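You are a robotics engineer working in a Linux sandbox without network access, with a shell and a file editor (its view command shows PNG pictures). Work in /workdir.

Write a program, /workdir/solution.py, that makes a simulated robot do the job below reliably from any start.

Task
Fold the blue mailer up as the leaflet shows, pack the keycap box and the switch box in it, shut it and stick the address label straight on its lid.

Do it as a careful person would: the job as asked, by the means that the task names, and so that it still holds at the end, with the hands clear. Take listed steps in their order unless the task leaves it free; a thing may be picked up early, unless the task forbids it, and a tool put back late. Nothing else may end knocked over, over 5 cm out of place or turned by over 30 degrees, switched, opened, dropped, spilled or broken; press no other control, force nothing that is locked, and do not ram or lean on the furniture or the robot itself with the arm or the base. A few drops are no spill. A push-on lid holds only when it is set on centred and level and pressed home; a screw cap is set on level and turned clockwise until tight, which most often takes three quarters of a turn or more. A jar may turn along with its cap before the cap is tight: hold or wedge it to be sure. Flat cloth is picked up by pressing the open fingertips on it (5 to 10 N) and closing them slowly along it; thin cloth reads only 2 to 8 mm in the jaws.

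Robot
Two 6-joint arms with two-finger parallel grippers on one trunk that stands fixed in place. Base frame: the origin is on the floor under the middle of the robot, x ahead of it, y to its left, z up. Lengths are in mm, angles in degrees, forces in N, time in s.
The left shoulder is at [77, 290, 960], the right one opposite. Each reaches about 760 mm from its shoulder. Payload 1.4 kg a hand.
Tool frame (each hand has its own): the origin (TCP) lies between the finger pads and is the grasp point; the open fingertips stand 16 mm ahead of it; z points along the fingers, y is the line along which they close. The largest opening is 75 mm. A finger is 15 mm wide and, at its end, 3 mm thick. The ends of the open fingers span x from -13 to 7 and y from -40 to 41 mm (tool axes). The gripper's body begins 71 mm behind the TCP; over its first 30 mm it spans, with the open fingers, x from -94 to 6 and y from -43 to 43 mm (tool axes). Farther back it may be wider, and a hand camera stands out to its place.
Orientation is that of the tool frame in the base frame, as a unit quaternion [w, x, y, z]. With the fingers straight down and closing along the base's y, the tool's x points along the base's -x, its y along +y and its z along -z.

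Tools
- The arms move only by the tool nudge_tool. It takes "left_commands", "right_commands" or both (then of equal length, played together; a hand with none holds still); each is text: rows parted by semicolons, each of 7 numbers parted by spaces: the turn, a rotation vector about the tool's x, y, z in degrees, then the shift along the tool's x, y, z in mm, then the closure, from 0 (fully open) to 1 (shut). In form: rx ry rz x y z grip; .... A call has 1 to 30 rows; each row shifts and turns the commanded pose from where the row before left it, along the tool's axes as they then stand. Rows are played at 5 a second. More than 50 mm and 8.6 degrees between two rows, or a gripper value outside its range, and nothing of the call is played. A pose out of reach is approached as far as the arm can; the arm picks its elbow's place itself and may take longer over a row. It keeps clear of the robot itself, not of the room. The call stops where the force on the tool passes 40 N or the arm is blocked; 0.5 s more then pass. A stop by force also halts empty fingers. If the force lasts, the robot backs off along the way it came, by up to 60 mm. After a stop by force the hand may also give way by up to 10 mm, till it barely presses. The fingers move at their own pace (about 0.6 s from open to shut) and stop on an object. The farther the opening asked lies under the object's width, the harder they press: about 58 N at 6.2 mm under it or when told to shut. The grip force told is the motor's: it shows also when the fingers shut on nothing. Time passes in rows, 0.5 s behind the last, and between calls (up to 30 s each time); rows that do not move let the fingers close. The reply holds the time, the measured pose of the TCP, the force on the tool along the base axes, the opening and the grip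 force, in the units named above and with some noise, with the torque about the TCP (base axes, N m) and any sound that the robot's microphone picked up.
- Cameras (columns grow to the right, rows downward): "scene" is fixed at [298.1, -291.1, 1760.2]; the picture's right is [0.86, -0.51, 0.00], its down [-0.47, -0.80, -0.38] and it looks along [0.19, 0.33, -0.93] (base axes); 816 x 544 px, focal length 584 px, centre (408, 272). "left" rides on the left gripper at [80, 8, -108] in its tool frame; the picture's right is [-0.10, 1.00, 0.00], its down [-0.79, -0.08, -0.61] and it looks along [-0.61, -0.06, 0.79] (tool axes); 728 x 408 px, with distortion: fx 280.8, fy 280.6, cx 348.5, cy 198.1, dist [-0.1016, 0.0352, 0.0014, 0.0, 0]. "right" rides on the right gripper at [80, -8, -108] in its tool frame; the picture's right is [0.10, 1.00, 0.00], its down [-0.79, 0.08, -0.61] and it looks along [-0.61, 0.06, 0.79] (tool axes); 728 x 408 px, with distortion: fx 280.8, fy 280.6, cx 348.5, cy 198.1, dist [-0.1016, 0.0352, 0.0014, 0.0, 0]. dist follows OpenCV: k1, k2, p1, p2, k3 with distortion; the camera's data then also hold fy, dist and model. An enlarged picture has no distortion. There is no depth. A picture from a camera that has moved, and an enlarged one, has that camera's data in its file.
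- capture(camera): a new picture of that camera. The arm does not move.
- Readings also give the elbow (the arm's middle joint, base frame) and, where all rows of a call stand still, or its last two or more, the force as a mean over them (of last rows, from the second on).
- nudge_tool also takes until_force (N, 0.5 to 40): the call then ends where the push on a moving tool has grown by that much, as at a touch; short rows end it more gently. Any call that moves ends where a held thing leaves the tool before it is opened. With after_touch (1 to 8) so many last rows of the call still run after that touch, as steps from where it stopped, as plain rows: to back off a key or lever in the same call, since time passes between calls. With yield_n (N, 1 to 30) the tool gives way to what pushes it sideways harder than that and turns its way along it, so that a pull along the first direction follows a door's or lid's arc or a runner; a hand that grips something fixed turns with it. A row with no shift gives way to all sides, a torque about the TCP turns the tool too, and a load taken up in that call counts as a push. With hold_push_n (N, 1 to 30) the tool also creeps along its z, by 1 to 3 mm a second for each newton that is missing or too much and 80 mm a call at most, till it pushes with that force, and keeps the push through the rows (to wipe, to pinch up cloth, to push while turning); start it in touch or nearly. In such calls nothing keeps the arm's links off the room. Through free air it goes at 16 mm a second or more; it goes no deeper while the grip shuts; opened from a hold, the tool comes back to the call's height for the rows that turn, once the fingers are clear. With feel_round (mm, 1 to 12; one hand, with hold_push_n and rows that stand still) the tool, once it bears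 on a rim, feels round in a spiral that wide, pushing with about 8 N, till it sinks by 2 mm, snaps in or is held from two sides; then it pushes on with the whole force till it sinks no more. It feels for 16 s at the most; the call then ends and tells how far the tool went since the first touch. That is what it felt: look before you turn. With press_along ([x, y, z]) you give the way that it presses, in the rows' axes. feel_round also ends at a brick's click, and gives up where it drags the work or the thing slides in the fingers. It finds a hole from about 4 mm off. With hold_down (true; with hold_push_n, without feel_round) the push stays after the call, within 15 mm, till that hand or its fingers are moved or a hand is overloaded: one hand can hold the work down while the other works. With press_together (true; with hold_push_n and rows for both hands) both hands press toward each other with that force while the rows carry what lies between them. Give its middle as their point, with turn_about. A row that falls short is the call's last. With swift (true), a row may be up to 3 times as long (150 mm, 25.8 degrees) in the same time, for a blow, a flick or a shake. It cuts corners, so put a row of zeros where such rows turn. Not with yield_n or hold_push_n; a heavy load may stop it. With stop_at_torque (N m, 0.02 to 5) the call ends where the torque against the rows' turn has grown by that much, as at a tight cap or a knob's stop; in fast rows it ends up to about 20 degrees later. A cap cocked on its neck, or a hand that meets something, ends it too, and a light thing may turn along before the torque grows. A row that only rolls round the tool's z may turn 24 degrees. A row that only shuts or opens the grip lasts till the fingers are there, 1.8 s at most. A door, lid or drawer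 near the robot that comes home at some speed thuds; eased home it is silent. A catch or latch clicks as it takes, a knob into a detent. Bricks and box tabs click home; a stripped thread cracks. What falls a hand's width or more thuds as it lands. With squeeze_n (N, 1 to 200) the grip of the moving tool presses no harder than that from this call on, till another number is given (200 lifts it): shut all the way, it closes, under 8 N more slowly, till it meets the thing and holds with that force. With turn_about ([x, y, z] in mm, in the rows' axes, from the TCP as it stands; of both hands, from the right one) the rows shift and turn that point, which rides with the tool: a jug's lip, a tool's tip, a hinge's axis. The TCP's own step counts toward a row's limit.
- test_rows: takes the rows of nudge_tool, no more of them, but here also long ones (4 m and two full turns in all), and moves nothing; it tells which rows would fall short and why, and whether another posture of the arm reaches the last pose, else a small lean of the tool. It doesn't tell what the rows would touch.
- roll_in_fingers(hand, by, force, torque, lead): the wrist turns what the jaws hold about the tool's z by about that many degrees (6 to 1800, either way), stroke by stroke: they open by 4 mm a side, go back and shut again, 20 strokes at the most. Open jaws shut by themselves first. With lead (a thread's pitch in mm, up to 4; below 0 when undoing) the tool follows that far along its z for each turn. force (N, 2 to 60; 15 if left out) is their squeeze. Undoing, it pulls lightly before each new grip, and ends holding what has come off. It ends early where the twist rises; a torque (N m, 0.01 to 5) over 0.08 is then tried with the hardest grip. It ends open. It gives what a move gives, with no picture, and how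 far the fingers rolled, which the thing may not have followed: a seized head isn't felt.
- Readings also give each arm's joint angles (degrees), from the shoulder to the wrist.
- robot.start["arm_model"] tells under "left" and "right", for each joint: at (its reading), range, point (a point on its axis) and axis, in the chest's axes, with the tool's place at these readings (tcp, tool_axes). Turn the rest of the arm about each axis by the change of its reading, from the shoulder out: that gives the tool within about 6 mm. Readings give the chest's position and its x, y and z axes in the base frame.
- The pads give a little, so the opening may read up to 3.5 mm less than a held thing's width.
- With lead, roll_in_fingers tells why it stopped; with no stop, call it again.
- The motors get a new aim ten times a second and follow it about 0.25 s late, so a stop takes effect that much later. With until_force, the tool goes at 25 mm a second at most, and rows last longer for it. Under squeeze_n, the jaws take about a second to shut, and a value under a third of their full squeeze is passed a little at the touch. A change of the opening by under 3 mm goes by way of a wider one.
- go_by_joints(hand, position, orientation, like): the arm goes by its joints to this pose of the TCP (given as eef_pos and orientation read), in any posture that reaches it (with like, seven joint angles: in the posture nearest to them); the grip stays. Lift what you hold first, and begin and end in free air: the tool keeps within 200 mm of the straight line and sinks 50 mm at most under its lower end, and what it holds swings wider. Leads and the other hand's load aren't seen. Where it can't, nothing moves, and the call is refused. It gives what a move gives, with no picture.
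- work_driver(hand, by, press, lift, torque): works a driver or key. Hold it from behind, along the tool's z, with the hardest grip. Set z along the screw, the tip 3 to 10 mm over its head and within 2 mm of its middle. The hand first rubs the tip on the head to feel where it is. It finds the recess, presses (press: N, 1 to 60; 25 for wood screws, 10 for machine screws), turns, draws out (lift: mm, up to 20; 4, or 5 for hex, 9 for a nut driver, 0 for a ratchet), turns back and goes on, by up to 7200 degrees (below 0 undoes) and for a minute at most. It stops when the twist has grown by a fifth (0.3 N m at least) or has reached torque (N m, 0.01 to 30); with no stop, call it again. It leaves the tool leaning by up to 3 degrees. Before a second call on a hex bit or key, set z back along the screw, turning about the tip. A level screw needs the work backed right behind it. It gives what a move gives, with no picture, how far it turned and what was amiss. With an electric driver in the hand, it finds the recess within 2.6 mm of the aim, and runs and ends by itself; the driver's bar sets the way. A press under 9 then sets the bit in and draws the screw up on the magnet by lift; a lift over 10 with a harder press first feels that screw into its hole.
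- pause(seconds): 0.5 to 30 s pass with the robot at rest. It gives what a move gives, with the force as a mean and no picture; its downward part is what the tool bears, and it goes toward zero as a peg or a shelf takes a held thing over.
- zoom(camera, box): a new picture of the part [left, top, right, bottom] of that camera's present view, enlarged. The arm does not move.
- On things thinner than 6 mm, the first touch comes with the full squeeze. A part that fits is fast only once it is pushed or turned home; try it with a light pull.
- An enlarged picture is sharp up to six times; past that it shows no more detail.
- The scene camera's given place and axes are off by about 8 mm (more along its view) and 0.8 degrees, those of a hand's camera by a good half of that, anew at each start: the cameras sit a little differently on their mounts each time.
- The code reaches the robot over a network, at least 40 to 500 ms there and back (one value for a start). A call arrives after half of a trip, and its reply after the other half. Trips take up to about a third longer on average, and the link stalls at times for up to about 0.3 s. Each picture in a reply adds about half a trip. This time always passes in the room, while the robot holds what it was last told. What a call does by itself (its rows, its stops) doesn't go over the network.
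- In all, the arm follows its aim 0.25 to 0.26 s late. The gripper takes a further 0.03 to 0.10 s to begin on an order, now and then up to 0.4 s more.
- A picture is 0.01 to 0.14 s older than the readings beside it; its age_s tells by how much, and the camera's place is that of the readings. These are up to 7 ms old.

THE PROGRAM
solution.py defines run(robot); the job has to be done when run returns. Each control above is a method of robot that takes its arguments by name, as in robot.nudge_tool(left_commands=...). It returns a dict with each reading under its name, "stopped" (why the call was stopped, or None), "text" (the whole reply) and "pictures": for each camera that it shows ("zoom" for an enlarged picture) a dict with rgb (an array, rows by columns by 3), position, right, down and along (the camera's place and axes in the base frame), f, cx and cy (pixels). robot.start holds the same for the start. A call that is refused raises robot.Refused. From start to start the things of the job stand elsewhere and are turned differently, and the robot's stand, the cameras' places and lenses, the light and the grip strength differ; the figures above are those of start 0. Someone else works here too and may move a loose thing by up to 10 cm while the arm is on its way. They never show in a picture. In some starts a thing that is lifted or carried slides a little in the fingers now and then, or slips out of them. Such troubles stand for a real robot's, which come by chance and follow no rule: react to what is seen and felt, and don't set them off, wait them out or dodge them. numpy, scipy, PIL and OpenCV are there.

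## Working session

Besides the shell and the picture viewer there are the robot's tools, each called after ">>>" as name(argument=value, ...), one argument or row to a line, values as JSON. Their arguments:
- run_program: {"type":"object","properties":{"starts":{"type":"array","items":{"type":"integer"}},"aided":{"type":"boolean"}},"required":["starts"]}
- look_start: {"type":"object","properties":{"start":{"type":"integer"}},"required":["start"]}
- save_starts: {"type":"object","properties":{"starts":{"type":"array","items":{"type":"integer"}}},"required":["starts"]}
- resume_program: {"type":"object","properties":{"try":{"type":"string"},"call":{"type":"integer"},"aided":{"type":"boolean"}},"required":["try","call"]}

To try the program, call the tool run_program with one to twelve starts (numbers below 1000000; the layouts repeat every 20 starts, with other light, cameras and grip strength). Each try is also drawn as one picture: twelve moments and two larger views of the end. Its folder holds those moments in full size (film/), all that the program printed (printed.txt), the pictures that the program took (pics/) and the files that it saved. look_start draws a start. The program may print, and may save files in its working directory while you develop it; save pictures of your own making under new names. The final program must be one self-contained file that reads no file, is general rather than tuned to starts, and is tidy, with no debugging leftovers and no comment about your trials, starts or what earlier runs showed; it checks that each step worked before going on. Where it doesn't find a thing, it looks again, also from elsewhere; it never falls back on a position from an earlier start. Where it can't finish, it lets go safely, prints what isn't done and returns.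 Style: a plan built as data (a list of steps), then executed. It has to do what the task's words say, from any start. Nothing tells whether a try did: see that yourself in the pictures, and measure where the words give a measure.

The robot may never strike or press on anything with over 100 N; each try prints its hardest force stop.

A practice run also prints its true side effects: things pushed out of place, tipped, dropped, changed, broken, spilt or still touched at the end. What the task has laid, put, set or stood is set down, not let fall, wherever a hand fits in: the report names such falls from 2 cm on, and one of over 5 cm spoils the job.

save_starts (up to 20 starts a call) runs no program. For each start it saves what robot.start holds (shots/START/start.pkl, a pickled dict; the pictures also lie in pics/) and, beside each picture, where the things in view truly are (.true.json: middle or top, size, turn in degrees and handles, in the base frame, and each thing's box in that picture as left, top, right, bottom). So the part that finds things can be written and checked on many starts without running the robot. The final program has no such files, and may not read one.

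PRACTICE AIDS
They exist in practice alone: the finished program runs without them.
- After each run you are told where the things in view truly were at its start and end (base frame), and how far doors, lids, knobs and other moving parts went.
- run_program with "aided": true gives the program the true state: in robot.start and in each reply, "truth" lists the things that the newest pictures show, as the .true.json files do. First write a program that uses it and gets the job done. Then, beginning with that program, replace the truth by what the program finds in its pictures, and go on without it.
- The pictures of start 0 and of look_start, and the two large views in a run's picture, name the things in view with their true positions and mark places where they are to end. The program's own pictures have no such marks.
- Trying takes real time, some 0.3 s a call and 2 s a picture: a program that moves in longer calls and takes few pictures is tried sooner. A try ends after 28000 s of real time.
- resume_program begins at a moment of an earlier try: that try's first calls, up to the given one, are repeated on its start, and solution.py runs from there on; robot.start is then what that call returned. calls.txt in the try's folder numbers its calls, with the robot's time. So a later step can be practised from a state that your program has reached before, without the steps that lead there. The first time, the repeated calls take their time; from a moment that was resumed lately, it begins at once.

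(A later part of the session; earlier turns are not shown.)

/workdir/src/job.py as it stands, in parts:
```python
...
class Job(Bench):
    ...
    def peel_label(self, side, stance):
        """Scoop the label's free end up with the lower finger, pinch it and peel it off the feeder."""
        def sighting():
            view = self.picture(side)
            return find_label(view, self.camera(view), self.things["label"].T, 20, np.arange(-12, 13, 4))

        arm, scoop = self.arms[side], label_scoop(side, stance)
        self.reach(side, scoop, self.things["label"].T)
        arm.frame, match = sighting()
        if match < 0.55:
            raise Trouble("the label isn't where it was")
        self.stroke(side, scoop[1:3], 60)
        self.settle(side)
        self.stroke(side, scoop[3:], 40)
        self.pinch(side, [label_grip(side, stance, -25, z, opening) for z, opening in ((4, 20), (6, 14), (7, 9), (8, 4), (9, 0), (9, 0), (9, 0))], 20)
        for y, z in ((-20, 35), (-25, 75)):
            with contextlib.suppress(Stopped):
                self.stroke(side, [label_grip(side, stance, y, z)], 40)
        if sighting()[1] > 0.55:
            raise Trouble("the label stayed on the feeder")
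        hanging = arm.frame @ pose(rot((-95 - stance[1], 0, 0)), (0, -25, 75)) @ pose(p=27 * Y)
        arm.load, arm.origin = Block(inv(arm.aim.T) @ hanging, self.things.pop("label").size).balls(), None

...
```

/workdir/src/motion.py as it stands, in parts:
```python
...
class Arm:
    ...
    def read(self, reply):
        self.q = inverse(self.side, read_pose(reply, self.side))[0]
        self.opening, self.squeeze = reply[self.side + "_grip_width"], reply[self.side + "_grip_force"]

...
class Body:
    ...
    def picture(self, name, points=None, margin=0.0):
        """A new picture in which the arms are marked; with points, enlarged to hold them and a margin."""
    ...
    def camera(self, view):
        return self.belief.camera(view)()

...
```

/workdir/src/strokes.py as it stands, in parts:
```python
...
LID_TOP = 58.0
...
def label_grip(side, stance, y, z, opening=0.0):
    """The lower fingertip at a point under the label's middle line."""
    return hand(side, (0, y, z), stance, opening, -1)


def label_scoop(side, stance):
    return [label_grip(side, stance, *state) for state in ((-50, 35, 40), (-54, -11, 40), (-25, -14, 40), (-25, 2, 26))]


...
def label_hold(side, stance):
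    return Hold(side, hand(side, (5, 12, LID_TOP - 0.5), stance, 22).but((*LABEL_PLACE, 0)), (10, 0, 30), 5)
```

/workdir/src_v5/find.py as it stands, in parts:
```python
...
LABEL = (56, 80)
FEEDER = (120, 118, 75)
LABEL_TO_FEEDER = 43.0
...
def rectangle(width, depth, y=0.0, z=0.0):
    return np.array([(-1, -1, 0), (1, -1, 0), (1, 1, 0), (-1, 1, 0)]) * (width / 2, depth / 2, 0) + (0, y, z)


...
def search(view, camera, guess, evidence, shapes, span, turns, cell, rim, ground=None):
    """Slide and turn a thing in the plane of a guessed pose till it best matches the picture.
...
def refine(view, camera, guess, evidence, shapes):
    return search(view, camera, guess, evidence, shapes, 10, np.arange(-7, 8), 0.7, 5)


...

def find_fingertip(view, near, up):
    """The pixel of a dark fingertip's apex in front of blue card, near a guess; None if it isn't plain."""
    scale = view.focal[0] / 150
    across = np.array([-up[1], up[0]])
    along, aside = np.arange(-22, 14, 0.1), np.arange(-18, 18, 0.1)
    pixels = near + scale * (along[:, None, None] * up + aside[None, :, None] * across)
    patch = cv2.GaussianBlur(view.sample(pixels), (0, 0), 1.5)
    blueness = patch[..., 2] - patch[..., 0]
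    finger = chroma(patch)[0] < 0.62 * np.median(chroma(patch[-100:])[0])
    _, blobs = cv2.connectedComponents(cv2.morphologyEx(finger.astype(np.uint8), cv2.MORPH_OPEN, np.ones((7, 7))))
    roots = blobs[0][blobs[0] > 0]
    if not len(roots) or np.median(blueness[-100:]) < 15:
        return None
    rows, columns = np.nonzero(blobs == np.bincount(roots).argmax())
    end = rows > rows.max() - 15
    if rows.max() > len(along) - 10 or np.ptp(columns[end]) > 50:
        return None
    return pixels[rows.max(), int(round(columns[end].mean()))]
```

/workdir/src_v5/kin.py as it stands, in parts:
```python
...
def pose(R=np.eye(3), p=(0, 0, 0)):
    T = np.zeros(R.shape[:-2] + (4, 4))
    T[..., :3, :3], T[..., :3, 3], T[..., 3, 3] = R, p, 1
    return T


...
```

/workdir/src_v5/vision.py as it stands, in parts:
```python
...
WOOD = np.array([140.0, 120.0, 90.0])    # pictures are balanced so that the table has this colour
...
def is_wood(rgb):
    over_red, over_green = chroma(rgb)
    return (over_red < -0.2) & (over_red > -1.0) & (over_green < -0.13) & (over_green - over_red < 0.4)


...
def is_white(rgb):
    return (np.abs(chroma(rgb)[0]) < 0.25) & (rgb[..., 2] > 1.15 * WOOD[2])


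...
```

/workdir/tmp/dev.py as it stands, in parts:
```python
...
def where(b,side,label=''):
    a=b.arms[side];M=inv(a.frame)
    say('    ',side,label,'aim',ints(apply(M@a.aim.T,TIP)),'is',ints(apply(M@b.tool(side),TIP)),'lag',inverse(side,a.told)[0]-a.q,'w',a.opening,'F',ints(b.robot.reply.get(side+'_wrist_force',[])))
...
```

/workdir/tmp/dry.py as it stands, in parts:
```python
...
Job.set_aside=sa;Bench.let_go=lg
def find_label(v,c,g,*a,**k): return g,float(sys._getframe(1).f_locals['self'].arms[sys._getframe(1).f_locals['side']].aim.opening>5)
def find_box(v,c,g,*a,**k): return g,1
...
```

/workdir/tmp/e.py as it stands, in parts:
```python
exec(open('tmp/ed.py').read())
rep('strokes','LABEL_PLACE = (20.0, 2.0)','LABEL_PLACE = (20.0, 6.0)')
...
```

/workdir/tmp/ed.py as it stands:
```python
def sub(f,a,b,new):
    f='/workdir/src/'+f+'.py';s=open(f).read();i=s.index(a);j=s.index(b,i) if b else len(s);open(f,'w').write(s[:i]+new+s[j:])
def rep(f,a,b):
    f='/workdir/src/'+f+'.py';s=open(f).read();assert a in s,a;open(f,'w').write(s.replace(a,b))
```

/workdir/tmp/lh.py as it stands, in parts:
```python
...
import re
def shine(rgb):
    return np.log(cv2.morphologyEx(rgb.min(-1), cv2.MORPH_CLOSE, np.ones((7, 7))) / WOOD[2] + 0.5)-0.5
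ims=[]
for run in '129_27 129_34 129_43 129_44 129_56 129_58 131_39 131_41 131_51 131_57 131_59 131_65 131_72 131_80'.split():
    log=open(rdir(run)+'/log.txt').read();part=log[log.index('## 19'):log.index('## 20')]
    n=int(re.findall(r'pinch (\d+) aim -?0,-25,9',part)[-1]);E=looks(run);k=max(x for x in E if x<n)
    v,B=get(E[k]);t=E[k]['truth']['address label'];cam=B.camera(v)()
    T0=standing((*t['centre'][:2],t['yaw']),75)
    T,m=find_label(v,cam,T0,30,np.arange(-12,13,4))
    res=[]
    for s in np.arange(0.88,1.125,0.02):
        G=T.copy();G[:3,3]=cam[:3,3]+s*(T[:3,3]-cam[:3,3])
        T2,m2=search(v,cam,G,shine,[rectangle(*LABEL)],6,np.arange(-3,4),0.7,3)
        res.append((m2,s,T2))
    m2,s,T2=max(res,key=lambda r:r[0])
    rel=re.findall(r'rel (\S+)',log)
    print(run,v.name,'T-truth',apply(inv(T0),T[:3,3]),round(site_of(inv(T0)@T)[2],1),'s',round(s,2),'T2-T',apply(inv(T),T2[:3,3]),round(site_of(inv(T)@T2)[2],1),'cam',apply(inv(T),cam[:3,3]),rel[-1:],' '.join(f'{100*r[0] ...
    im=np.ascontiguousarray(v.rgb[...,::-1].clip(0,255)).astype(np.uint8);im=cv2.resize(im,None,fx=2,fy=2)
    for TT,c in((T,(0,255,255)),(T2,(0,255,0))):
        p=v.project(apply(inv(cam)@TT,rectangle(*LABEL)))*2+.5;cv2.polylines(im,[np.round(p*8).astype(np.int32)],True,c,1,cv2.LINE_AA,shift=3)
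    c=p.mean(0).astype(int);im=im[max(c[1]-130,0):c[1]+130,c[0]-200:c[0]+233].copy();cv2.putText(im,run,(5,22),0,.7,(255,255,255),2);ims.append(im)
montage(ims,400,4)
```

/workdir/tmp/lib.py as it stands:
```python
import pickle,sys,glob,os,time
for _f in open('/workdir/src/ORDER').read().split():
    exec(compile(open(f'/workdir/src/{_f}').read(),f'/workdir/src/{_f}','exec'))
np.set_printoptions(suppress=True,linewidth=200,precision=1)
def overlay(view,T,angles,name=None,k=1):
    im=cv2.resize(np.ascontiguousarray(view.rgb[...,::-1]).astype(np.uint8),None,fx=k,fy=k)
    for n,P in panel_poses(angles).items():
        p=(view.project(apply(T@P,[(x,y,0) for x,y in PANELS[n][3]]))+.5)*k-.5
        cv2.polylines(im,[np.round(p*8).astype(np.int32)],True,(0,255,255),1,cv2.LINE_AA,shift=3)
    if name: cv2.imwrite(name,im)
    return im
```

View /workdir/tmp/a.png

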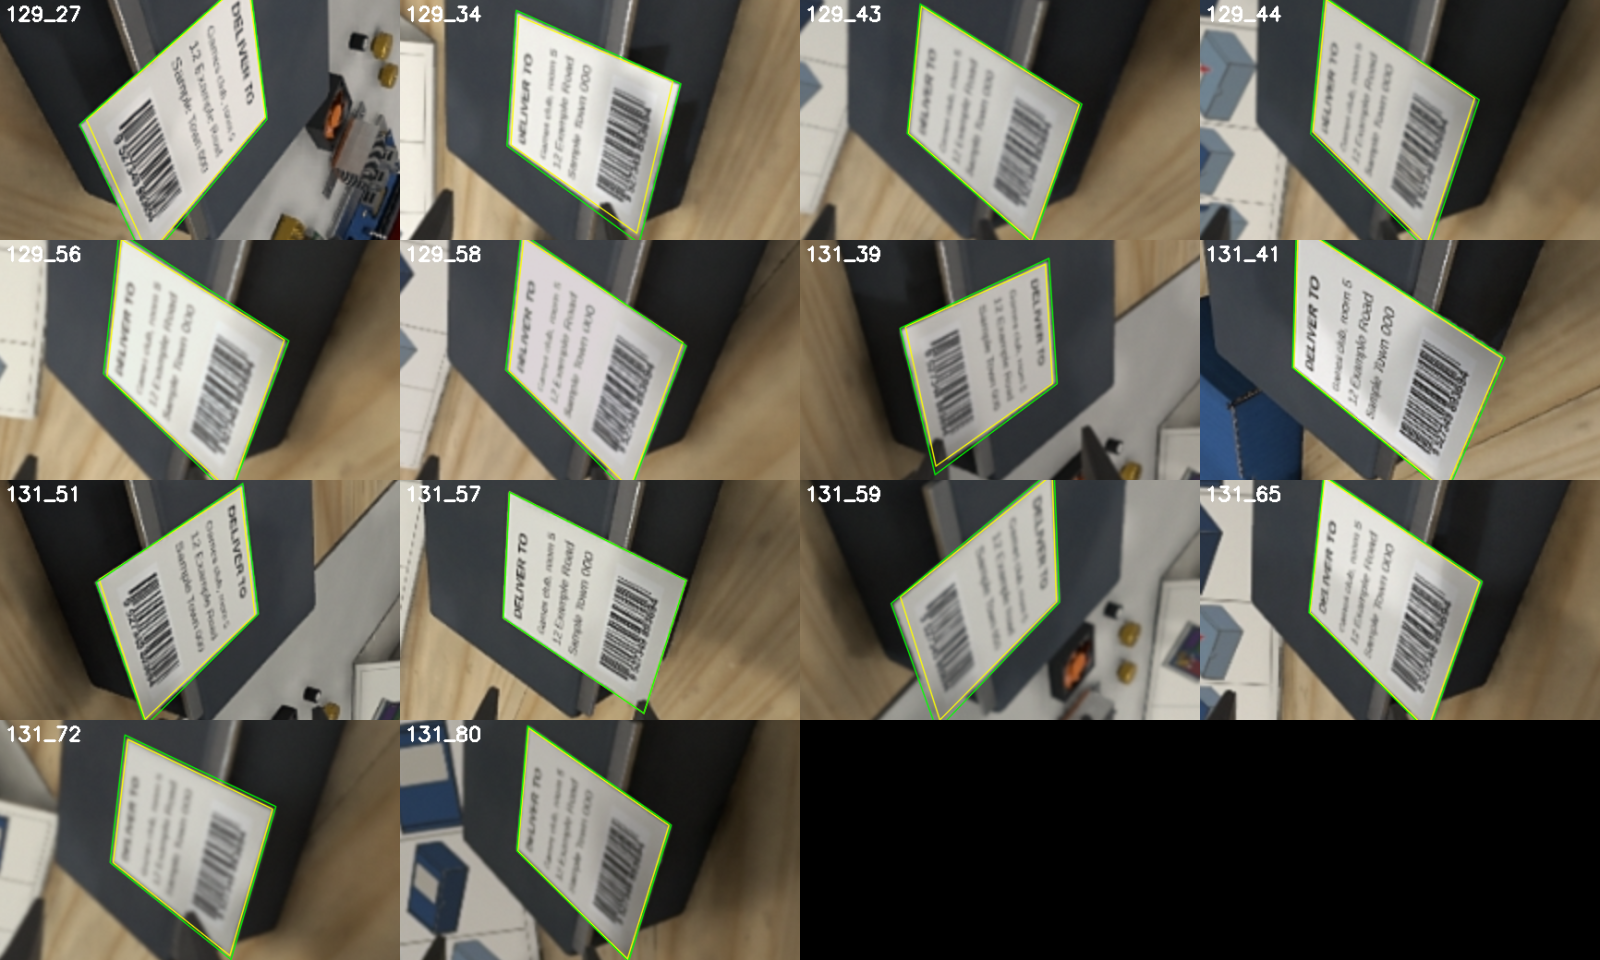

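```bash
cd /workdir && cp -r src src_v6 && python3 - <<'E'
exec(open('tmp/ed.py').read())
sub('find','def find_label(','def find_fingertip','''def shine(rgb):
    return np.log(cv2.morphologyEx(rgb.min(-1), cv2.MORPH_CLOSE, np.ones((7, 7))) / WOOD[2] + 0.5) - 0.5


def find_label(view, camera, guess, span, turns, on_feeder=False):
    """The pose of the label and the match."""
    def paper(rgb):
        return np.where(is_white(rgb), 1.0, np.where(is_wood(rgb), -0.5, -1.0))

    ground = rectangle(*FEEDER[:2], y=LABEL_TO_FEEDER) if on_feeder else None
    rough, match = search(view, camera, guess, paper, [rectangle(*LABEL)], span, turns, 3.0, 9, ground)
    return refine(view, camera, rough, shine, [rectangle(*LABEL)])[0], match


def range_label(view, camera, label):
    """The pose of the label, moved along the line of sight till it has its size in the picture."""
    guesses = [pose(p=share * (label - camera)[:3, 3]) @ label for share in np.arange(-0.1, 0.07, 0.01)]
    return max((search(view, camera, guess, shine, [rectangle(*LABEL)], 6, np.arange(-2, 3), 0.7, 3) for guess in guesses), key=lambda find: find[1])[0]


''')
rep('job','''        def sighting():
            view = self.picture(side)
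            return find_label(view, self.camera(view), self.things["label"].T, 20, np.arange(-12, 13, 4))
''','''        def sighting():
            view = self.picture(side)
            label, match = find_label(view, self.camera(view), self.things["label"].T, 30, np.arange(-12, 13, 4))
            return range_label(view, self.camera(view), label), match
''')
rep('strokes','((-50, 35, 40), (-54, -11, 40), (-25, -14, 40), (-25, 2, 26))','((-50, 35, 40), (-52, -13, 40), (-24, -16, 40), (-24, 0, 26))')
rep('job','label_grip(side, stance, -25, z, opening) for z, opening in ((4, 20), (6, 14), (7, 9), (8, 4), (9, 0), (9, 0), (9, 0))','label_grip(side, stance, -24, z, opening) for z, opening in ((2, 20), (4, 14), (5, 9), (6, 4), (7, 0), (7, 0), (7, 0))')
rep('strokes','(5, 12, LID_TOP - 0.5), stance, 22)','(5, 11, LID_TOP - 0.5), stance, 18)')
E
cat tmp/ed.py; B=131 W=200 SKIP='pinch' ./show 3 42 | head -70
```

```text
def sub(f,a,b,new):
    f='/workdir/src/'+f+'.py';s=open(f).read();i=s.index(a);j=s.index(b,i) if b else len(s);open(f,'w').write(s[:i]+new+s[j:])
def rep(f,a,b):
    f='/workdir/src/'+f+'.py';s=open(f).read();assert a in s,a;open(f,'w').write(s.replace(a,b))
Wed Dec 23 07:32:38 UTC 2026
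=== runs/131_start42
## 3 find the boxes and the label call 32 t 44.5 cpu 4
## 4 bend the front wall's edge up call 33 t 44.5 cpu 5
TROUBLE 4 NoRoom() ['bend_flap:tilt, x, side = self.choose(work, tilts,', "ch2:def ch2(b,*a,**k): r=ch(b,*a,**k);say(' ", 'choose:raise NoRoom']
  37 s 221-0 234,99,-79 err -5,-4,-0 
   chose (40,25,'left')
  39 l 108-0 234,99,-79 err -5,-4,-0 
  46 l 108-0 231,102,-79 err -5,-4,0 
  52 l 109-0 233,106,-78 err -5,-3,1 
  59 l 106-0 222,107,-79 err -4,-2,0 tuck=15/17
  64 l 103-0 214,105,-79 err -5,-2,0 tuck=26/23
  69 l 105-0 207,103,-78 err -5,-2,-0 tuck=31/29
  74 l 104-0 200,102,-78 err -6,-2,1 tuck=35/33
  79 l 107-0 191,99,-78 err -5,-2,0 tuck=40/38
  84 l 100-0 181,97,-78 err -6,-1,0 tuck=44/42
  89 l 99-0 173,95,-78 err -6,-1,1 tuck=57/55
   chose (22,-25,'left')
  91 l 99-0 173,94,-79 err -6,-2,0 
   site 320,115,-56 5
  97 s 172-0 320,118,-57 err -6,-4,-0 tuck=90/88
  100 l UNSEEN 42-61 320,118,-57 err 6,2,-0 
  101 l 107-2 305,114,-57 err -9,-2,-0 
  107 l 113-3 304,114,-57 err -9,-2,-0 
   chose (22,-25,'left')
  109 l 88-45 305,113,-57 err -8,-3,-0 tuck=90/55
   site 320,115,-57 9
  116 s 168-0 316,116,-58 err -6,-4,-0 
  119 l UNSEEN 51-39 316,116,-58 err 3,-0,-0 
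  126 l 108-2 303,113,-57 err -6,-2,0 
   chose (22,-25,'left')
  128 l 92-58 303,113,-57 err -6,-2,0 tuck=90/55
   site 335,85,-49 9
  133 s 204-0 328,87,-50 err -6,-3,-0 
  136 l UNSEEN 47-38 328,87,-50 err 4,3,-0 
  143 l 113-2 323,88,-50 err -7,-2,-0 
  149 l 111-1 322,88,-51 err -7,-1,-1 front=4/2
  155 l 111-0 323,89,-51 err -7,-1,0 front=9/9
  161 l 110-0 328,92,-51 err -8,-2,0 
## 5 raise the front wall call 161 t 321.0 cpu 38
   chose ((15,48,5),16,'left')
  163 l 87-58 329,93,-51 err -7,-1,0 front=12 tuck=90/55
   site 320,130,-73 -1
  170 s 148-0 340,113,-64 err -6,-3,-0 
   site 320,130,-72 -2
  172 s 133-0 316,145,-80 err -6,-4,0 front=9
   site 320,145,-72 -1
  174 s 148-0 310,145,-74 err -6,-4,0 
   site 320,130,-74 0
  176 s 146-0 316,137,-73 err -6,-4,-0 
  180 r UNSEEN 31-64 316,137,-73 err 10,-1,1 
  181 r 118-0 301,135,-74 err -5,-3,0 
TROUBLE 5 Trouble("the left hand can't get there") ['raise_front:self.approach(side, way)', 'approach:self.reach(side, aims)', 'reach:self.travel(side, aims[0], self.blocks()']
  188 s 257-26 301,134,-74 err -5,-4,0 
   chose ((15,48,5),16,'left')
  190 l 83-52 301,134,-74 err -5,-4,0 tuck=90/55
TROUBLE 5 Trouble("the left hand didn't get hold of the card") ['raise_front:self.bring(work(stance, lean, side), bra', 'bring:self.shift(work, site.place)', 'shift:return move(handle, work)']
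  200 s 219-26 259,120,-73 err -5,-3,0 
   chose ((15,48,5),16,'left')
  202 l 79-50 259,120,-73 err -5,-3,0 tuck=91/26
TROUBLE 5 Trouble("the left hand didn't get hold of the card") ['raise_front:self.bring(work(stance, lean, side), bra', 'bring:self.shift(work, site.place)', 'shift:return move(handle, work)']
  213 s 177-26 237,114,-73 err -5,-3,0 
   chose ((15,48,5),16,'left')
  215 l 79-53 237,114,-73 err -5,-3,0 tuck=91/26
TROUBLE 5 Trouble("the left hand didn't get hold of the card") ['raise_front:self.bring(work(stance, lean, side), bra', 'bring:self.shift(work, site.place)', 'shift:return move(handle, work)']
  226 s 166-26 216,108,-73 err -4,-3,0 
   chose ((15,48,5),16,'left')
  228 l UNSEEN 68-51 216,108,-73 err -4,-3,0 tuck=91/26
TROUBLE 5 Trouble("the left hand didn't get hold of the card") ['raise_front:self.bring(work(stance, lean, side), bra', 'bring:self.shift(work, site.place)', 'shift:return move(handle, work)']
  234 peek failed 216,108,-73 err 17,3,0 tuck=91/13
```

```bash
cd /workdir && B=131 W=230 SKIP='pinch' ./show 3 48 | grep -v "^  [0-9]* [lrs] [0-9]*-[0-9] " | head -90;  B=131 W=330 SKIP='pinch' ./show 5 55 | head -60
```

```text
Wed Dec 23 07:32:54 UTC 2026
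=== runs/131_start48
## 3 find the boxes and the label call 32 t 39.4 cpu 4
## 4 bend the front wall's edge up call 33 t 39.4 cpu 5
   chose (22,25,'right')
   site 335,85,-128 9
   site 335,85,-128 9
## 5 raise the front wall call 70 t 106.1 cpu 9
   chose ((0,36,-5),28,'left')
   site 365,85,-126 2
   site 365,85,-127 1
   site 359,86,-127 6
## 6 stand the tuck flap up call 97 t 158.1 cpu 14
   chose (40,-25,'left')
   site 320,190,-128 8
  102 s 198-19 326,172,-129 err -1,-1,0 front=88/74 LFE=0/-14 RFE=0/-14
   site 320,190,-129 8
  104 s 198-19 318,190,-129 err -2,-1,0 front=88/74 LFE=0/-14 RFE=0/-14
   ! 131 ['stopped in row 27 (left hand): the arm was blocked (hand on something outside); the commanded pose is now the measured one']
   RESET 135 left [-3.  -4.9  5.  -3.4 -2.7 -1.3]
  139 s 231-23 309,202,-130 err -2,-1,1 front=75/74 tuck=28 LFE=0/-14
   chose (40,-25,'left')
   site 320,190,-130 8
  144 s 193-13 316,196,-130 err -1,-2,-0 LFE=0/-14 RFE=0/-14
   ! 150 ['stopped in row 27 (left hand): the arm was blocked (hand on something outside); the commanded pose is now the measured one']
   RESET 154 left [-2.3 -4.9  4.9 -3.4 -3.5 -0.8]
  158 s 239-20 308,203,-131 err -2,-1,-0 front=71/74 tuck=35 LFE=0/-14
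   chose (40,-25,'left')
   site 320,190,-131 9
  163 s 192-12 316,196,-131 err -1,-1,0 LFE=0/-14 RFE=0/-14
  171 l UNSEEN 53-33 316,196,-131 err 2,-4,0 tuck=36/65
  173 s 226-18 313,199,-131 err -1,-1,0 tuck=65 LFE=0/-14
## 7 lift the lid call 173 t 297.7 cpu 24
TROUBLE 7 NoRoom() ['lift_lid:side = self.lead_lid(0, 7, 2)', 'lead_lid:self.bring([], tuck_hold(side, self.beli', 'bring:raise NoRoom']
  177 s 222-19 313,199,-131 err -1,-1,0 LFE=0/-14
  200 s 223-19 313,199,-131 err -1,-1,0 LFE=0/-14 RFE=0/-14
TROUBLE 7 NoRoom() ['lift_lid:side = self.lead_lid(0, 7, 2)', 'lead_lid:self.bring([], tuck_hold(side, self.beli', 'bring:raise NoRoom']
  204 s 224-19 313,199,-131 err -1,-1,0 LFE=0/-14 RFE=0/-14
TROUBLE 7 NoRoom() ['lift_lid:side = self.lead_lid(0, 7, 2)', 'lead_lid:self.bring([], tuck_hold(side, self.beli', 'bring:raise NoRoom']
  209 s 223-19 313,199,-131 err -1,-1,0 LFE=0/-14 RFE=0/-14
   site 260,85,-131 -9
   site 320,85,-131 7
  215 s 204-12 321,128,-127 err 1,-1,-0 RFE=0/-14
   site 305,85,-127 6
  217 s 195-12 312,99,-127 err 1,-2,0 RFE=0/-14
   RESET 220 right [-0.3  0.4 -0.1 -0.3  0.1  0.4]
   site 275,70,-127 -4
  226 s 178-13 293,81,-126 err 1,-1,0 LFE=0/-14 RFE=0/-14
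   site 275,70,-126 -10
  228 s 173-10 283,76,-126 err 1,-1,0 LFE=0/-14 RFE=0/-14
TROUBLE 7 NoRoom() ['lift_lid:side = self.lead_lid(0, 7, 2)', 'lead_lid:self.bring([], tuck_hold(side, self.beli', 'bring:self.shift(work, site.place)']
  234 s 216-20 283,76,-126 err 1,-1,0 LFE=0/-14
  245 l 88-10 283,76,-126 err 1,-1,0 LFE=0/-14 RFE=0/-14
   site 305,145,-96 16
  252 s 238-13 306,143,-97 err -0,-0,0 front=85/85 LFE=0/-14 RFE=0/-14
   chose ((0,32,22),3,'left')
   site 290,115,-67 16
  262 s 239-16 287,117,-67 err -0,-1,1 tuck=89/88
  264 r 187-34 287,117,-67 err -0,-1,1 RFE=0/-14
## 8 raise the back wall call 270 t 500.2 cpu 98
   chose ((0,32,22),3,'left')
   site 410,115,-82 16
  272 s 238-14 409,112,-82 err -1,2,0 back=58/57 lid=3/2 tuck=47/47
  274 r 141-31 409,112,-82 err -1,2,0 RFE=0/-14
## 9 fold the left ears in call 282 t 530.9 cpu 100
  285 r UNSEEN 128-29 409,113,-82 err -1,2,0 lid=6/1 LFE=0/-14 RFE=0/-14
   site 500,40,-74 16
  295 l 72-10 498,39,-74 err 0,-1,0 front=88/87 LFE=0/-14 RFE=0/-14
  300 l UNSEEN 23-17 498,39,-74 err -8,9,1 LFE=90 RFE=0/-14
  306 r UNSEEN 143-14 505,32,-74 err -1,2,1 
  307 s UNSEEN 261-18 506,30,-74 err -0,-0,1 tuck=13/14
  313 s 285-18 505,31,-74 err -1,1,1 
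TROUBLE 9 Trouble('an ear sprang back') ['fold_ears:self.confirm(other, [f"{side} {wall} ear', 'confirm:raise Trouble(complaint)']
  323 s 284-20 505,31,-74 err -1,1,1 
  325 r UNSEEN 81-37 505,31,-74 err -1,1,1 RFE=0/-14
   site 500,40,-74 16
  340 r UNSEEN 172-0 503,38,-74 err 1,1,1 back=65/65 LBE=94/94 RFE=0/-14
  341 s UNSEEN 262-19 501,38,-75 err -1,1,0 RFE=0/-14
  347 s 293-21 501,38,-75 err -1,1,0 
## 10 fold the right ears in call 349 t 641.6 cpu 117
   site 440,145,-89 16
  357 s 216-13 439,142,-90 err -1,0,0 RFE=0/-14
  365 r UNSEEN 36-18 439,142,-90 err 1,-10,-1 RFE=90/91
  371 l 249-35 436,149,-89 err -1,-2,0 front=78/87 back=70/70 RBE=6/7
TROUBLE 10 Trouble('an ear sprang back') ['fold_ears:self.confirm(other, [f"{side} {wall} ear', 'confirm:raise Trouble(complaint)']
   site 436,152,-88 16
## 11 fold the left side call 394 t 719.7 cpu 127
TROUBLE 11 NoRoom() ['fold_side:lean, = self.choose(work, LID_LEANS)', "ch2:def ch2(b,*a,**k): r=ch(b,*a,**k);say(' ", 'choose:raise NoRoom']
   site 380,100,-88 16
TROUBLE 11 NoRoom() ['fold_side:lean, = self.choose(work, LID_LEANS)', "ch2:def ch2(b,*a,**k): r=ch(b,*a,**k);say(' ", 'choose:raise NoRoom']
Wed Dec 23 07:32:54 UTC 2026
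=== runs/131_start55
## 5 raise the front wall call 56 t 91.4 cpu 8
TROUBLE 5 NoRoom() ['raise_front:stance, lean, side = self.choose(work, (', "ch2:def ch2(b,*a,**k): r=ch(b,*a,**k);say(' ", 'choose:raise NoRoom']
  61 s 279-0 310,18,-67 err 4,0,0 front=15
   chose (40,25,'left')
  63 l 103-0 310,18,-67 err 4,0,0 
   site 290,10,-67 12
  66 s 187-0 302,16,-67 err 3,-0,0 front=10/11
   site 290,10,-67 12
  68 s 175-0 294,12,-67 err 4,1,0 
  71 l 117-0 293,12,-67 err 3,1,0 
  78 l 116-0 294,13,-66 err 4,0,1 
  84 l 111-0 293,14,-66 err 5,1,0 tuck=4/4
  91 l 112-0 291,15,-65 err 4,1,1 
  98 l 115-0 286,12,-65 err 4,2,0 tuck=20/21
  103 l 106-0 280,8,-64 err 4,2,1 tuck=32/29
  108 l 106-0 274,4,-64 err 4,2,1 tuck=37/35
  113 l 98-0 264,-2,-63 err 4,2,1 tuck=44/41
  118 l UNSEEN 56-41 264,-2,-63 err 7,1,1 tuck=44/66
  119 s 192-7 261,-3,-64 err 4,0,-0 front=15 tuck=62/66
   chose ((0,36,-5),28,'left')
  121 l 97-0 261,-3,-64 err 4,0,-0 tuck=67/66
   site 260,25,-49 16
  128 s 194-0 261,25,-50 err 4,0,0 tuck=91/89
  131 l 76-40 261,25,-50 err 8,3,0 tuck=91/66
TROUBLE 5 NoRoom() ['raise_front:self.bring(work(stance, lean, side), bra', 'bring:self.shift(work, site.place)', 'shift:move(last, work)']
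  141 s 211-0 257,25,-50 err 4,1,1 tuck=67/66
  158 s 212-1 256,24,-51 err 4,1,0 
  183 s 214-0 256,24,-51 err 4,1,0 
   chose ((15,48,5),16,'right')
  185 l 111-0 257,24,-51 err 5,1,0 
   site 320,130,-111 -5
  191 s 128-0 320,128,-111 err 3,-1,0 front=11 tuck=90/90
   site 320,128,-111 -5
  194 l 90-1 320,129,-111 err 10,-4,0 
   ! 196 ['right hand out of reach, approached as far as the arm can: row 14 (row 14: the arm would meet the other arm; short by 28.0 mm and 3.0 degrees)']
TROUBLE 5 Stopped('the right arm was stopped (out of reach)') ['raise_front:self.approach(side, way)', 'approach:self.reach(side, aims)', 'reach:self.travel(side, aims[0], self.blocks()']
   RESET 201 right [-1.1 -0.7  2.6 -1.9 -1.7 -0.2]
  205 s 281-0 314,132,-111 err 4,-1,-0 tuck=67
   chose ((15,48,5),28,'right')
  207 l 99-0 314,132,-111 err 4,-1,-0 
   site 335,145,-111 -6
  214 s 141-0 335,142,-112 err 3,-1,0 tuck=90/90
   site 335,145,-112 -6
  216 s 139-0 335,142,-112 err 3,-1,0 
   site 335,145,-112 -6
  218 s 134-0 336,142,-111 err 4,-1,1 
   site 335,145,-111 -6
  220 s 130-0 336,142,-111 err 4,-1,1 front=8
  223 l 86-12 336,142,-111 err 11,-4,-0 
  226 r 82-0 335,142,-111 err 10,-4,-0 front=11/11
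   ! 233 ['right hand out of reach, approached as far as the arm can: row 3 (row 3: the arm would meet the other arm; short by 13.0 mm and 0.0 degrees)']
TROUBLE 5 Stopped('the right arm was stopped (out of reach)') ['raise_front:self.stroke(side, [way[-5].but(-4 * Y), ', 'stroke:self.move(side, [aim.placed(self.arms[si', 'move:self.play(side, self.steps(side, aims, s']
   ! 234 ['left hand out of reach, approached as far as the arm can: row 1 (row 1: the arm would meet the other arm; short by 16.0 mm and 3.0 degrees)']
   RESET 237 left [ -3.4   8.2 -15.3  12.8  -3.1   3. ]
   RESET 240 right [ 1.3 -0.3  0.7 -0.3  0.6  1.2]
  244 s 282-1 333,140,-107 err 3,-1,0 front=85/84 tuck=67
   chose ((15,48,5),28,'left')
  246 l 143-0 333,140,-107 err 3,-1,0 
```

```bash
cd /workdir && cat tmp/hm.py; cat tmp/dry.py; python3 - <<'E'
import cv2,numpy as np
ims=[cv2.resize(cv2.imread(f'/workdir/shots/{s}/pics/000_scene.png'),(720,480)) for s in (2,8,9,15)]
cv2.imwrite('/workdir/tmp/a.png',np.vstack([np.hstack(ims[:2]),np.hstack(ims[2:])]))
E
```

```text
# python3 tmp/hm.py run:ck ... height maps
exec(open('/workdir/tmp/lk.py').read())
ims=[]
for a in sys.argv[1:]:
    run,n=a.split(':');b=ck(run,int(n));c=b.things['clutter']
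    x,y=np.mgrid[1100:0:-4,750:-700:-4]
    H=np.zeros(x.shape)
    for z in range(4,256,8):
        P=np.stack([x,y,0*x+740+z],-1).astype(float)
        H[np.min([t.distance(P) for t in b.things.values()],0)<1]=z
    im=cv2.applyColorMap(np.uint8(H),cv2.COLORMAP_JET);im[H==0]=230;im[(H==0)&(c.support(P)<0)]=180
    px=lambda p:(int((750-p[1])/4),int((1100-p[0])/4))
    for p in b.card(): cv2.circle(im,px(p),1,(0,0,0))
    for g in range(-600,1100,200): cv2.line(im,px((g,750)),px((g,-700)),(120,120,120));cv2.line(im,px((0,g)),px((1100,g)),(120,120,120))
    ims.append(im)
cv2.imwrite('tmp/a.png',np.hstack(ims))
# offline run of the plan with perfect motion and no vision
exec(open('/workdir/tmp/lib.py').read());import json,traceback
class Fake:
    Refused=Exception
    def __init__(s,n): s.start=pickle.load(open(f'/workdir/shots/{n}/start.pkl','rb'))
log=[];rowsum=[0]
def play(self,s,w,**k):
    rowsum[0]+=len(w)*.2+1
    m=np.min([[inverse(s,forward(s,q)[0])[1]]+[clearance(arm_balls(s,q,a.opening),*z) for z in((TRUNK,),([t for n,t in self.things.items() if n not in SKIP],),([],self.balls(OTHER[s])))] for a,q in w[::-2]],0)
    if m[3]<-5:
        o=self.balls(OTHER[s]);G=np.array([cdist((b:=arm_balls(s,q,a.opening))[:,:3],o[:,:3])-b[:,3:]-o[:,3] for a,q in w]);k,u,v=np.unravel_index(G.argmin(),G.shape);log.append(f'!row{k}/{len(w)},{u-G.shape[1]},{v-G.shape[2]},gaps{G.min((1,2)).round().astype(int).tolist()},start{(cdist((b:=self.balls(s))[:,:3],o[:,:3])-b[:,3:]-o[:,3]).min():.0f}')
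    a=self.arms[s];a.aim,a.wanted=w[-1];a.q=a.wanted;a.opening=a.aim.opening if a.aim.opening>0 or a.opening>50 or not(self.exits[s] or len(a.load)) else a.opening
    if (m<(2,8,0,4)).any(): log.append(f'!{s[0]}{sys._getframe(3).f_lineno}{m.round().astype(int).tolist()}')
def pinch(self,s,aims,f):
    _p(self,s,aims,f);fr=sys._getframe(1)
    if fr.f_code.co_name=='grasp': fr=fr.f_back
    self.clicks+=fr.f_code.co_name=='press_home'
    w={'pick_box':lambda:fr.f_locals['size'][0],'press_home':lambda:9-f/100}.get(fr.f_code.co_name,lambda:2)();self.arms[s].opening=w;return w
def reset(self,s,T): a=self.arms[s];a.q=a.wanted=inverse(s,T)[0];a.aim=Aim(T,75);a.unsure=False
def best(self,*a):
    t=time.time();r=_b(self,*a);return r
def sf(self,work,*a,**k):
    r=_sf(self,work,*a,**k)
    if sys._getframe(1).f_code.co_name=='rate' or not r or k: return r
    log.append(f'{r[0].round().astype(int).tolist()}:{r[1]:.0f}'.replace(' ',''))
    if r.room<6:
        fr=standing(r.place);o=[]
        for wi,(s,aims,p) in enumerate(work):
            for i,a in enumerate(aims):
                q,rm=inverse(s,fr@a.T);b=arm_balls(s,q,a.opening)
                g={f'j{np.minimum(q-JOINT_RANGE[:,0],JOINT_RANGE[:,1]-q).argmin()+1 if rm==range_room(q) else "far"}':rm-3,'trunk':clearance(arm_balls(s,q+yielding(s,q,fr[:3,:3]@a.force),a.opening),TRUNK)-19,**{n[:4]:clearance(b,[t])-5 for n,t in self.things.items()}}
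                m=self.margin(s,[a],fr,p)
                if m<min(g.values())-.5: g['arm']=m
                o+=[(v,f'{wi}.{i}{n}') for n,v in g.items()]
        o+=[(t.distance(apply(fr,card_points(self.belief.angles()))).min(),'card-'+n[:4]) for n,t in self.things.items()]+[(self.things['clutter'].support(apply(fr,rectangle(60,50))).min(),'edge')]
        log[-1]+=':'+','.join(n for v,n in sorted(o)[:4] if v<r.room+7)
    return r
_sf=Bench.site_for;Bench.site_for=sf
def ch(self,work,*c,**k): r=_ch(self,work,*c,**k);log.append('<'+''.join(x[0] if isinstance(x,str) else str(list(o).index(x)) for x,o in zip(r,c))+'>:99');return r
_ch=Job.choose;Job.choose=ch
_p,_b=Bench.pinch,Bench.best_site
Body.play=play;Bench.pinch=pinch;Body.reset=reset;Bench.best_site=best
Body.see_fingertips=lambda *a,**k:True
def look(self,name,scans=None,outcomes=None):
    for c,v in(('front',16),('tuck',50)):
        if c in (scans or {}) and self.angle(c)<v: self.belief.expect(c,v,1)
    if outcomes is LID_OUTCOMES: self.belief.expect('lid',90,1);self.belief.expect('tuck',88,1)
    return True
Bench.look=look
_ph=Job.press_home
Job.press_home=lambda s,side:_ph(s,side) or True
Body.settle=Body.wait=Body.picture=Body.camera=Job.survey=Job.sight_box=Job.sight_label=lambda *a,**k:None
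find_box=find_label=lambda v,c,g,*a,**k:(g,1)
Bench.search_near=lambda *a:True
_dr=Bench.drag
def dr(s,side,a,b):
    if sys._getframe(1).f_code.co_name=='slide_box': log.append(f'slide{side[0]}{(b-a)[:2]}:0')
    _dr(s,side,a,b)
Bench.drag=dr
_sa=Job.set_aside;_lg=Bench.let_go
def sa(s,name):
    s._old=s.things[name];s._name=name;_sa(s,name)
def lg(s):
    fr=sys._getframe(1)
    if fr.f_code.co_name=='set_aside': sh=fr.f_locals['shift'];_lg(s);s._old.T[:3,3]+=sh;s.things[s._name]=s._old;log.append(f'aside{sh[:2]}->{s._old.T[:2,3].round()}:0')
    else: _lg(s)
Job.set_aside=sa;Bench.let_go=lg
def find_label(v,c,g,*a,**k): return g,float(sys._getframe(1).f_locals['self'].arms[sys._getframe(1).f_locals['side']].aim.opening>5)
def find_box(v,c,g,*a,**k): return g,1
Job.label_on_lid=lambda s:np.array([20,0,0])
def lidd(self,side):
    aims = [hand(side, (70, -40, 85), (azimuth, 0, lean), JAWS) for lean in (40, 28) for azimuth in (90, 70)]
    aim = max(aims, key=lambda aim: min(self.margin(side, [aim], self.belief.mailer()), 8));self.reach(side,[aim]);return True
Job.lid_is_down=lidd
def start(self):
    T={t['name']:t for f in glob.glob(f'/workdir/shots/{N}/pics/*.true.json') for t in json.load(open(f))['things']}
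    for s in SIGN: self.reset(s,self.parking[s]);self.belief.expect(s+' sag',[0]*6,.1)
    if os.path.exists(f'/workdir/tmp/lay/{N}.pkl'):
        d=pickle.load(open(f'/workdir/tmp/lay/{N}.pkl','rb'));self.belief.expect('mailer',d.pop('site'),1)
        for n,v in d.items(): c=Clutter if n=='clutter' else Block;o=c.__new__(c);o.__dict__.update(v);self.things[n]=o
        for n in BOXES:
            if os.environ.get('NOBOX') and self.things[n].distance(self.card()).min()<float(os.environ['NOBOX']): del self.things[n]
        if 'switch box' not in self.things: self.things['switch box']=box_block('switch box',standing((*T['switch box']['centre'][:2],T['switch box']['yaw']),17))
        return
    P=lambda n,h:standing((*T[n]['centre'][:2],T[n]['yaw']),h)
    self.belief.expect('mailer',site_of(P('blue mailer',0)),1);known=[apply(self.belief.mailer(),EDGES[n][0]) for n in PANELS]
    for n in BOXES:
        if n in T: self.things[n]=box_block(n,P(n,17))
    if 'address label' in T: l=P('address label',75);self.things.update(feeder=feeder_block(l),label=Block(l,(*LABEL,10)))
    c=self.things['clutter']=Block(pose(p=(1300,0,0)),(1000,3000,3000));c.support=lambda p:p[...,0]-200
PLAN[0]=("start",start,())
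for N in map(int,sys.argv[1:]):
    j=Job(Fake(N));t0=time.time();rowsum[0]=0;out=[]
    for name,f,args in PLAN[:int(os.environ.get("TO",99))]:
        log.clear();SKIP=(args[0],) if f is Job.pack else tuple(BOXES) if f is Job.find_things else ('label','feeder') if 'label' in name else ()
        try:
            j.shyness=0;j.least_room=float(os.environ.get('LR',LEAST_ROOM))
            for k in range(4):
                try: j.berth=NO_LOAD;f(j,*args);break
                except NoRoom:
                    if k==3: raise
                    log.append('NOROOM:0');j.cramped=True;j.berth=NO_LOAD;j.recover()
        except (Trouble,KeyError) as e: log.append(f'TROUBLE {e} @{[x.lineno for x in traceback.extract_tb(e.__traceback__) if "job" in x.filename]}');j.exits={s:[] for s in SIGN};[reset(j,s,j.parking[s]) for s in SIGN]
        if os.environ.get('V') or any(l[0] in'!T' or int(l.split(':')[1])<6 for l in log): out.append(f'  {name.replace("the ","")}: '+' '.join(dict.fromkeys(log)).replace(':99',''))
    print(N,'cpu',round(time.time()-t0),'robot s',round(rowsum[0]),*out,sep='\n' if 0 else ' ' if not out else '\n'.replace('\n',' ') ) if not out else print(N,'cpu',round(time.time()-t0),'robot s',round(rowsum[0]),'\n'+'\n'.join(out))
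```

View /workdir/tmp/a.png

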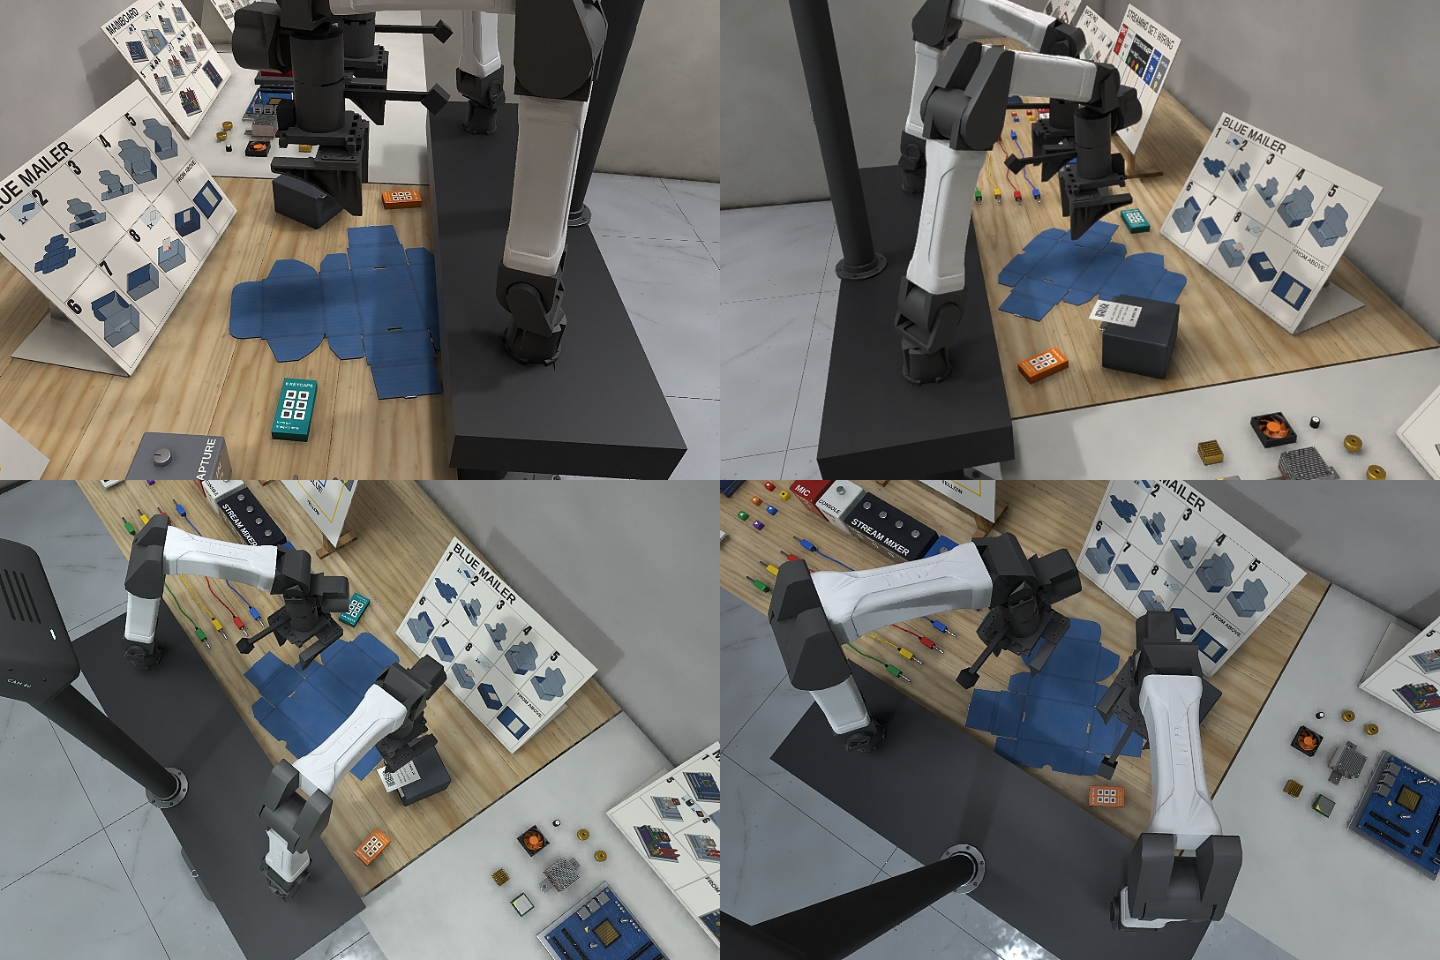

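```bash
cd /workdir && python3 tmp/hm.py 131_42:5 131_48:7 131_48:11 131_55:5 131_49:14;  B=131 W=230 SKIP='pinch' ./show 11 48 | grep -v "^  [0-9]* [lrs] [0-9]*-[0-9]* " | tail -n +7| head -40;  B=131 W=230 SKIP='pinch' ./show 5 55 | tail -n 14
```

```text
TROUBLE 11 NoRoom() ['fold_side:lean, = self.choose(work, LID_LEANS)', "ch2:def ch2(b,*a,**k): r=ch(b,*a,**k);say(' ", 'choose:raise NoRoom']
   chose (57,)
   site 365,70,-88 -12
   site 365,70,-88 -12
TROUBLE 11 NoRoom() ['fold_side:self.bring(work(lean), lid_hold(other, l', 'bring:self.shift(work, site.place)', 'shift:return move(handle, work)']
   chose (57,)
   site 368,75,-87 -12
   ! 478 ["left hand out of reach, approached as far as the arm can: row 5 (row 5: the arm would meet the robot's body; short by 4.0 mm and 1.0 degrees)"]
   ! 480 ['stopped in row 1 (left hand): the force on the tool passed its limit at 40 N (the readings are from after the stop); the commanded pose is now the measured one']
TROUBLE 11 Stopped('the left arm was stopped (stopped in row 1 (left hand): the force on the tool passed its limit at 40 N (the readings are from after the stop); the commanded pose is now the measured one)') ['fold_side:self.pres
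  481 peek failed 368,75,-87 err -7,-3,1 back=67/91 lid=1/9 tuck=13/1 LFE=86/90 LBE=98/90 LO=0/90 LT=0/75 LI=0/104
   ! 234 ['left hand out of reach, approached as far as the arm can: row 1 (row 1: the arm would meet the other arm; short by 16.0 mm and 3.0 degrees)']
   RESET 237 left [ -3.4   8.2 -15.3  12.8  -3.1   3. ]
   RESET 240 right [ 1.3 -0.3  0.7 -0.3  0.6  1.2]
  244 s 282-1 333,140,-107 err 3,-1,0 front=85/84 tuck=67
   chose ((15,48,5),28,'left')
  246 l 143-0 333,140,-107 err 3,-1,0 
   site 350,85,-99 16
  253 s 237-0 351,89,-99 err 3,-0,-0 
  256 r 104-0 351,89,-99 err 3,-0,-0 
  259 l 94-1 351,89,-99 err 4,-0,-0 
  268 l 110-0 350,88,-99 err 3,-1,0 front=68/67
  270 l 166-0 352,92,-99 err 5,3,0 
TROUBLE 5 Trouble('the front wall leans out') ['raise_front:self.confirm(side, ["front"], 75, 96, "t', 'confirm:raise Trouble(complaint)']
  271 peek failed 352,92,-99 err 5,3,0 
```

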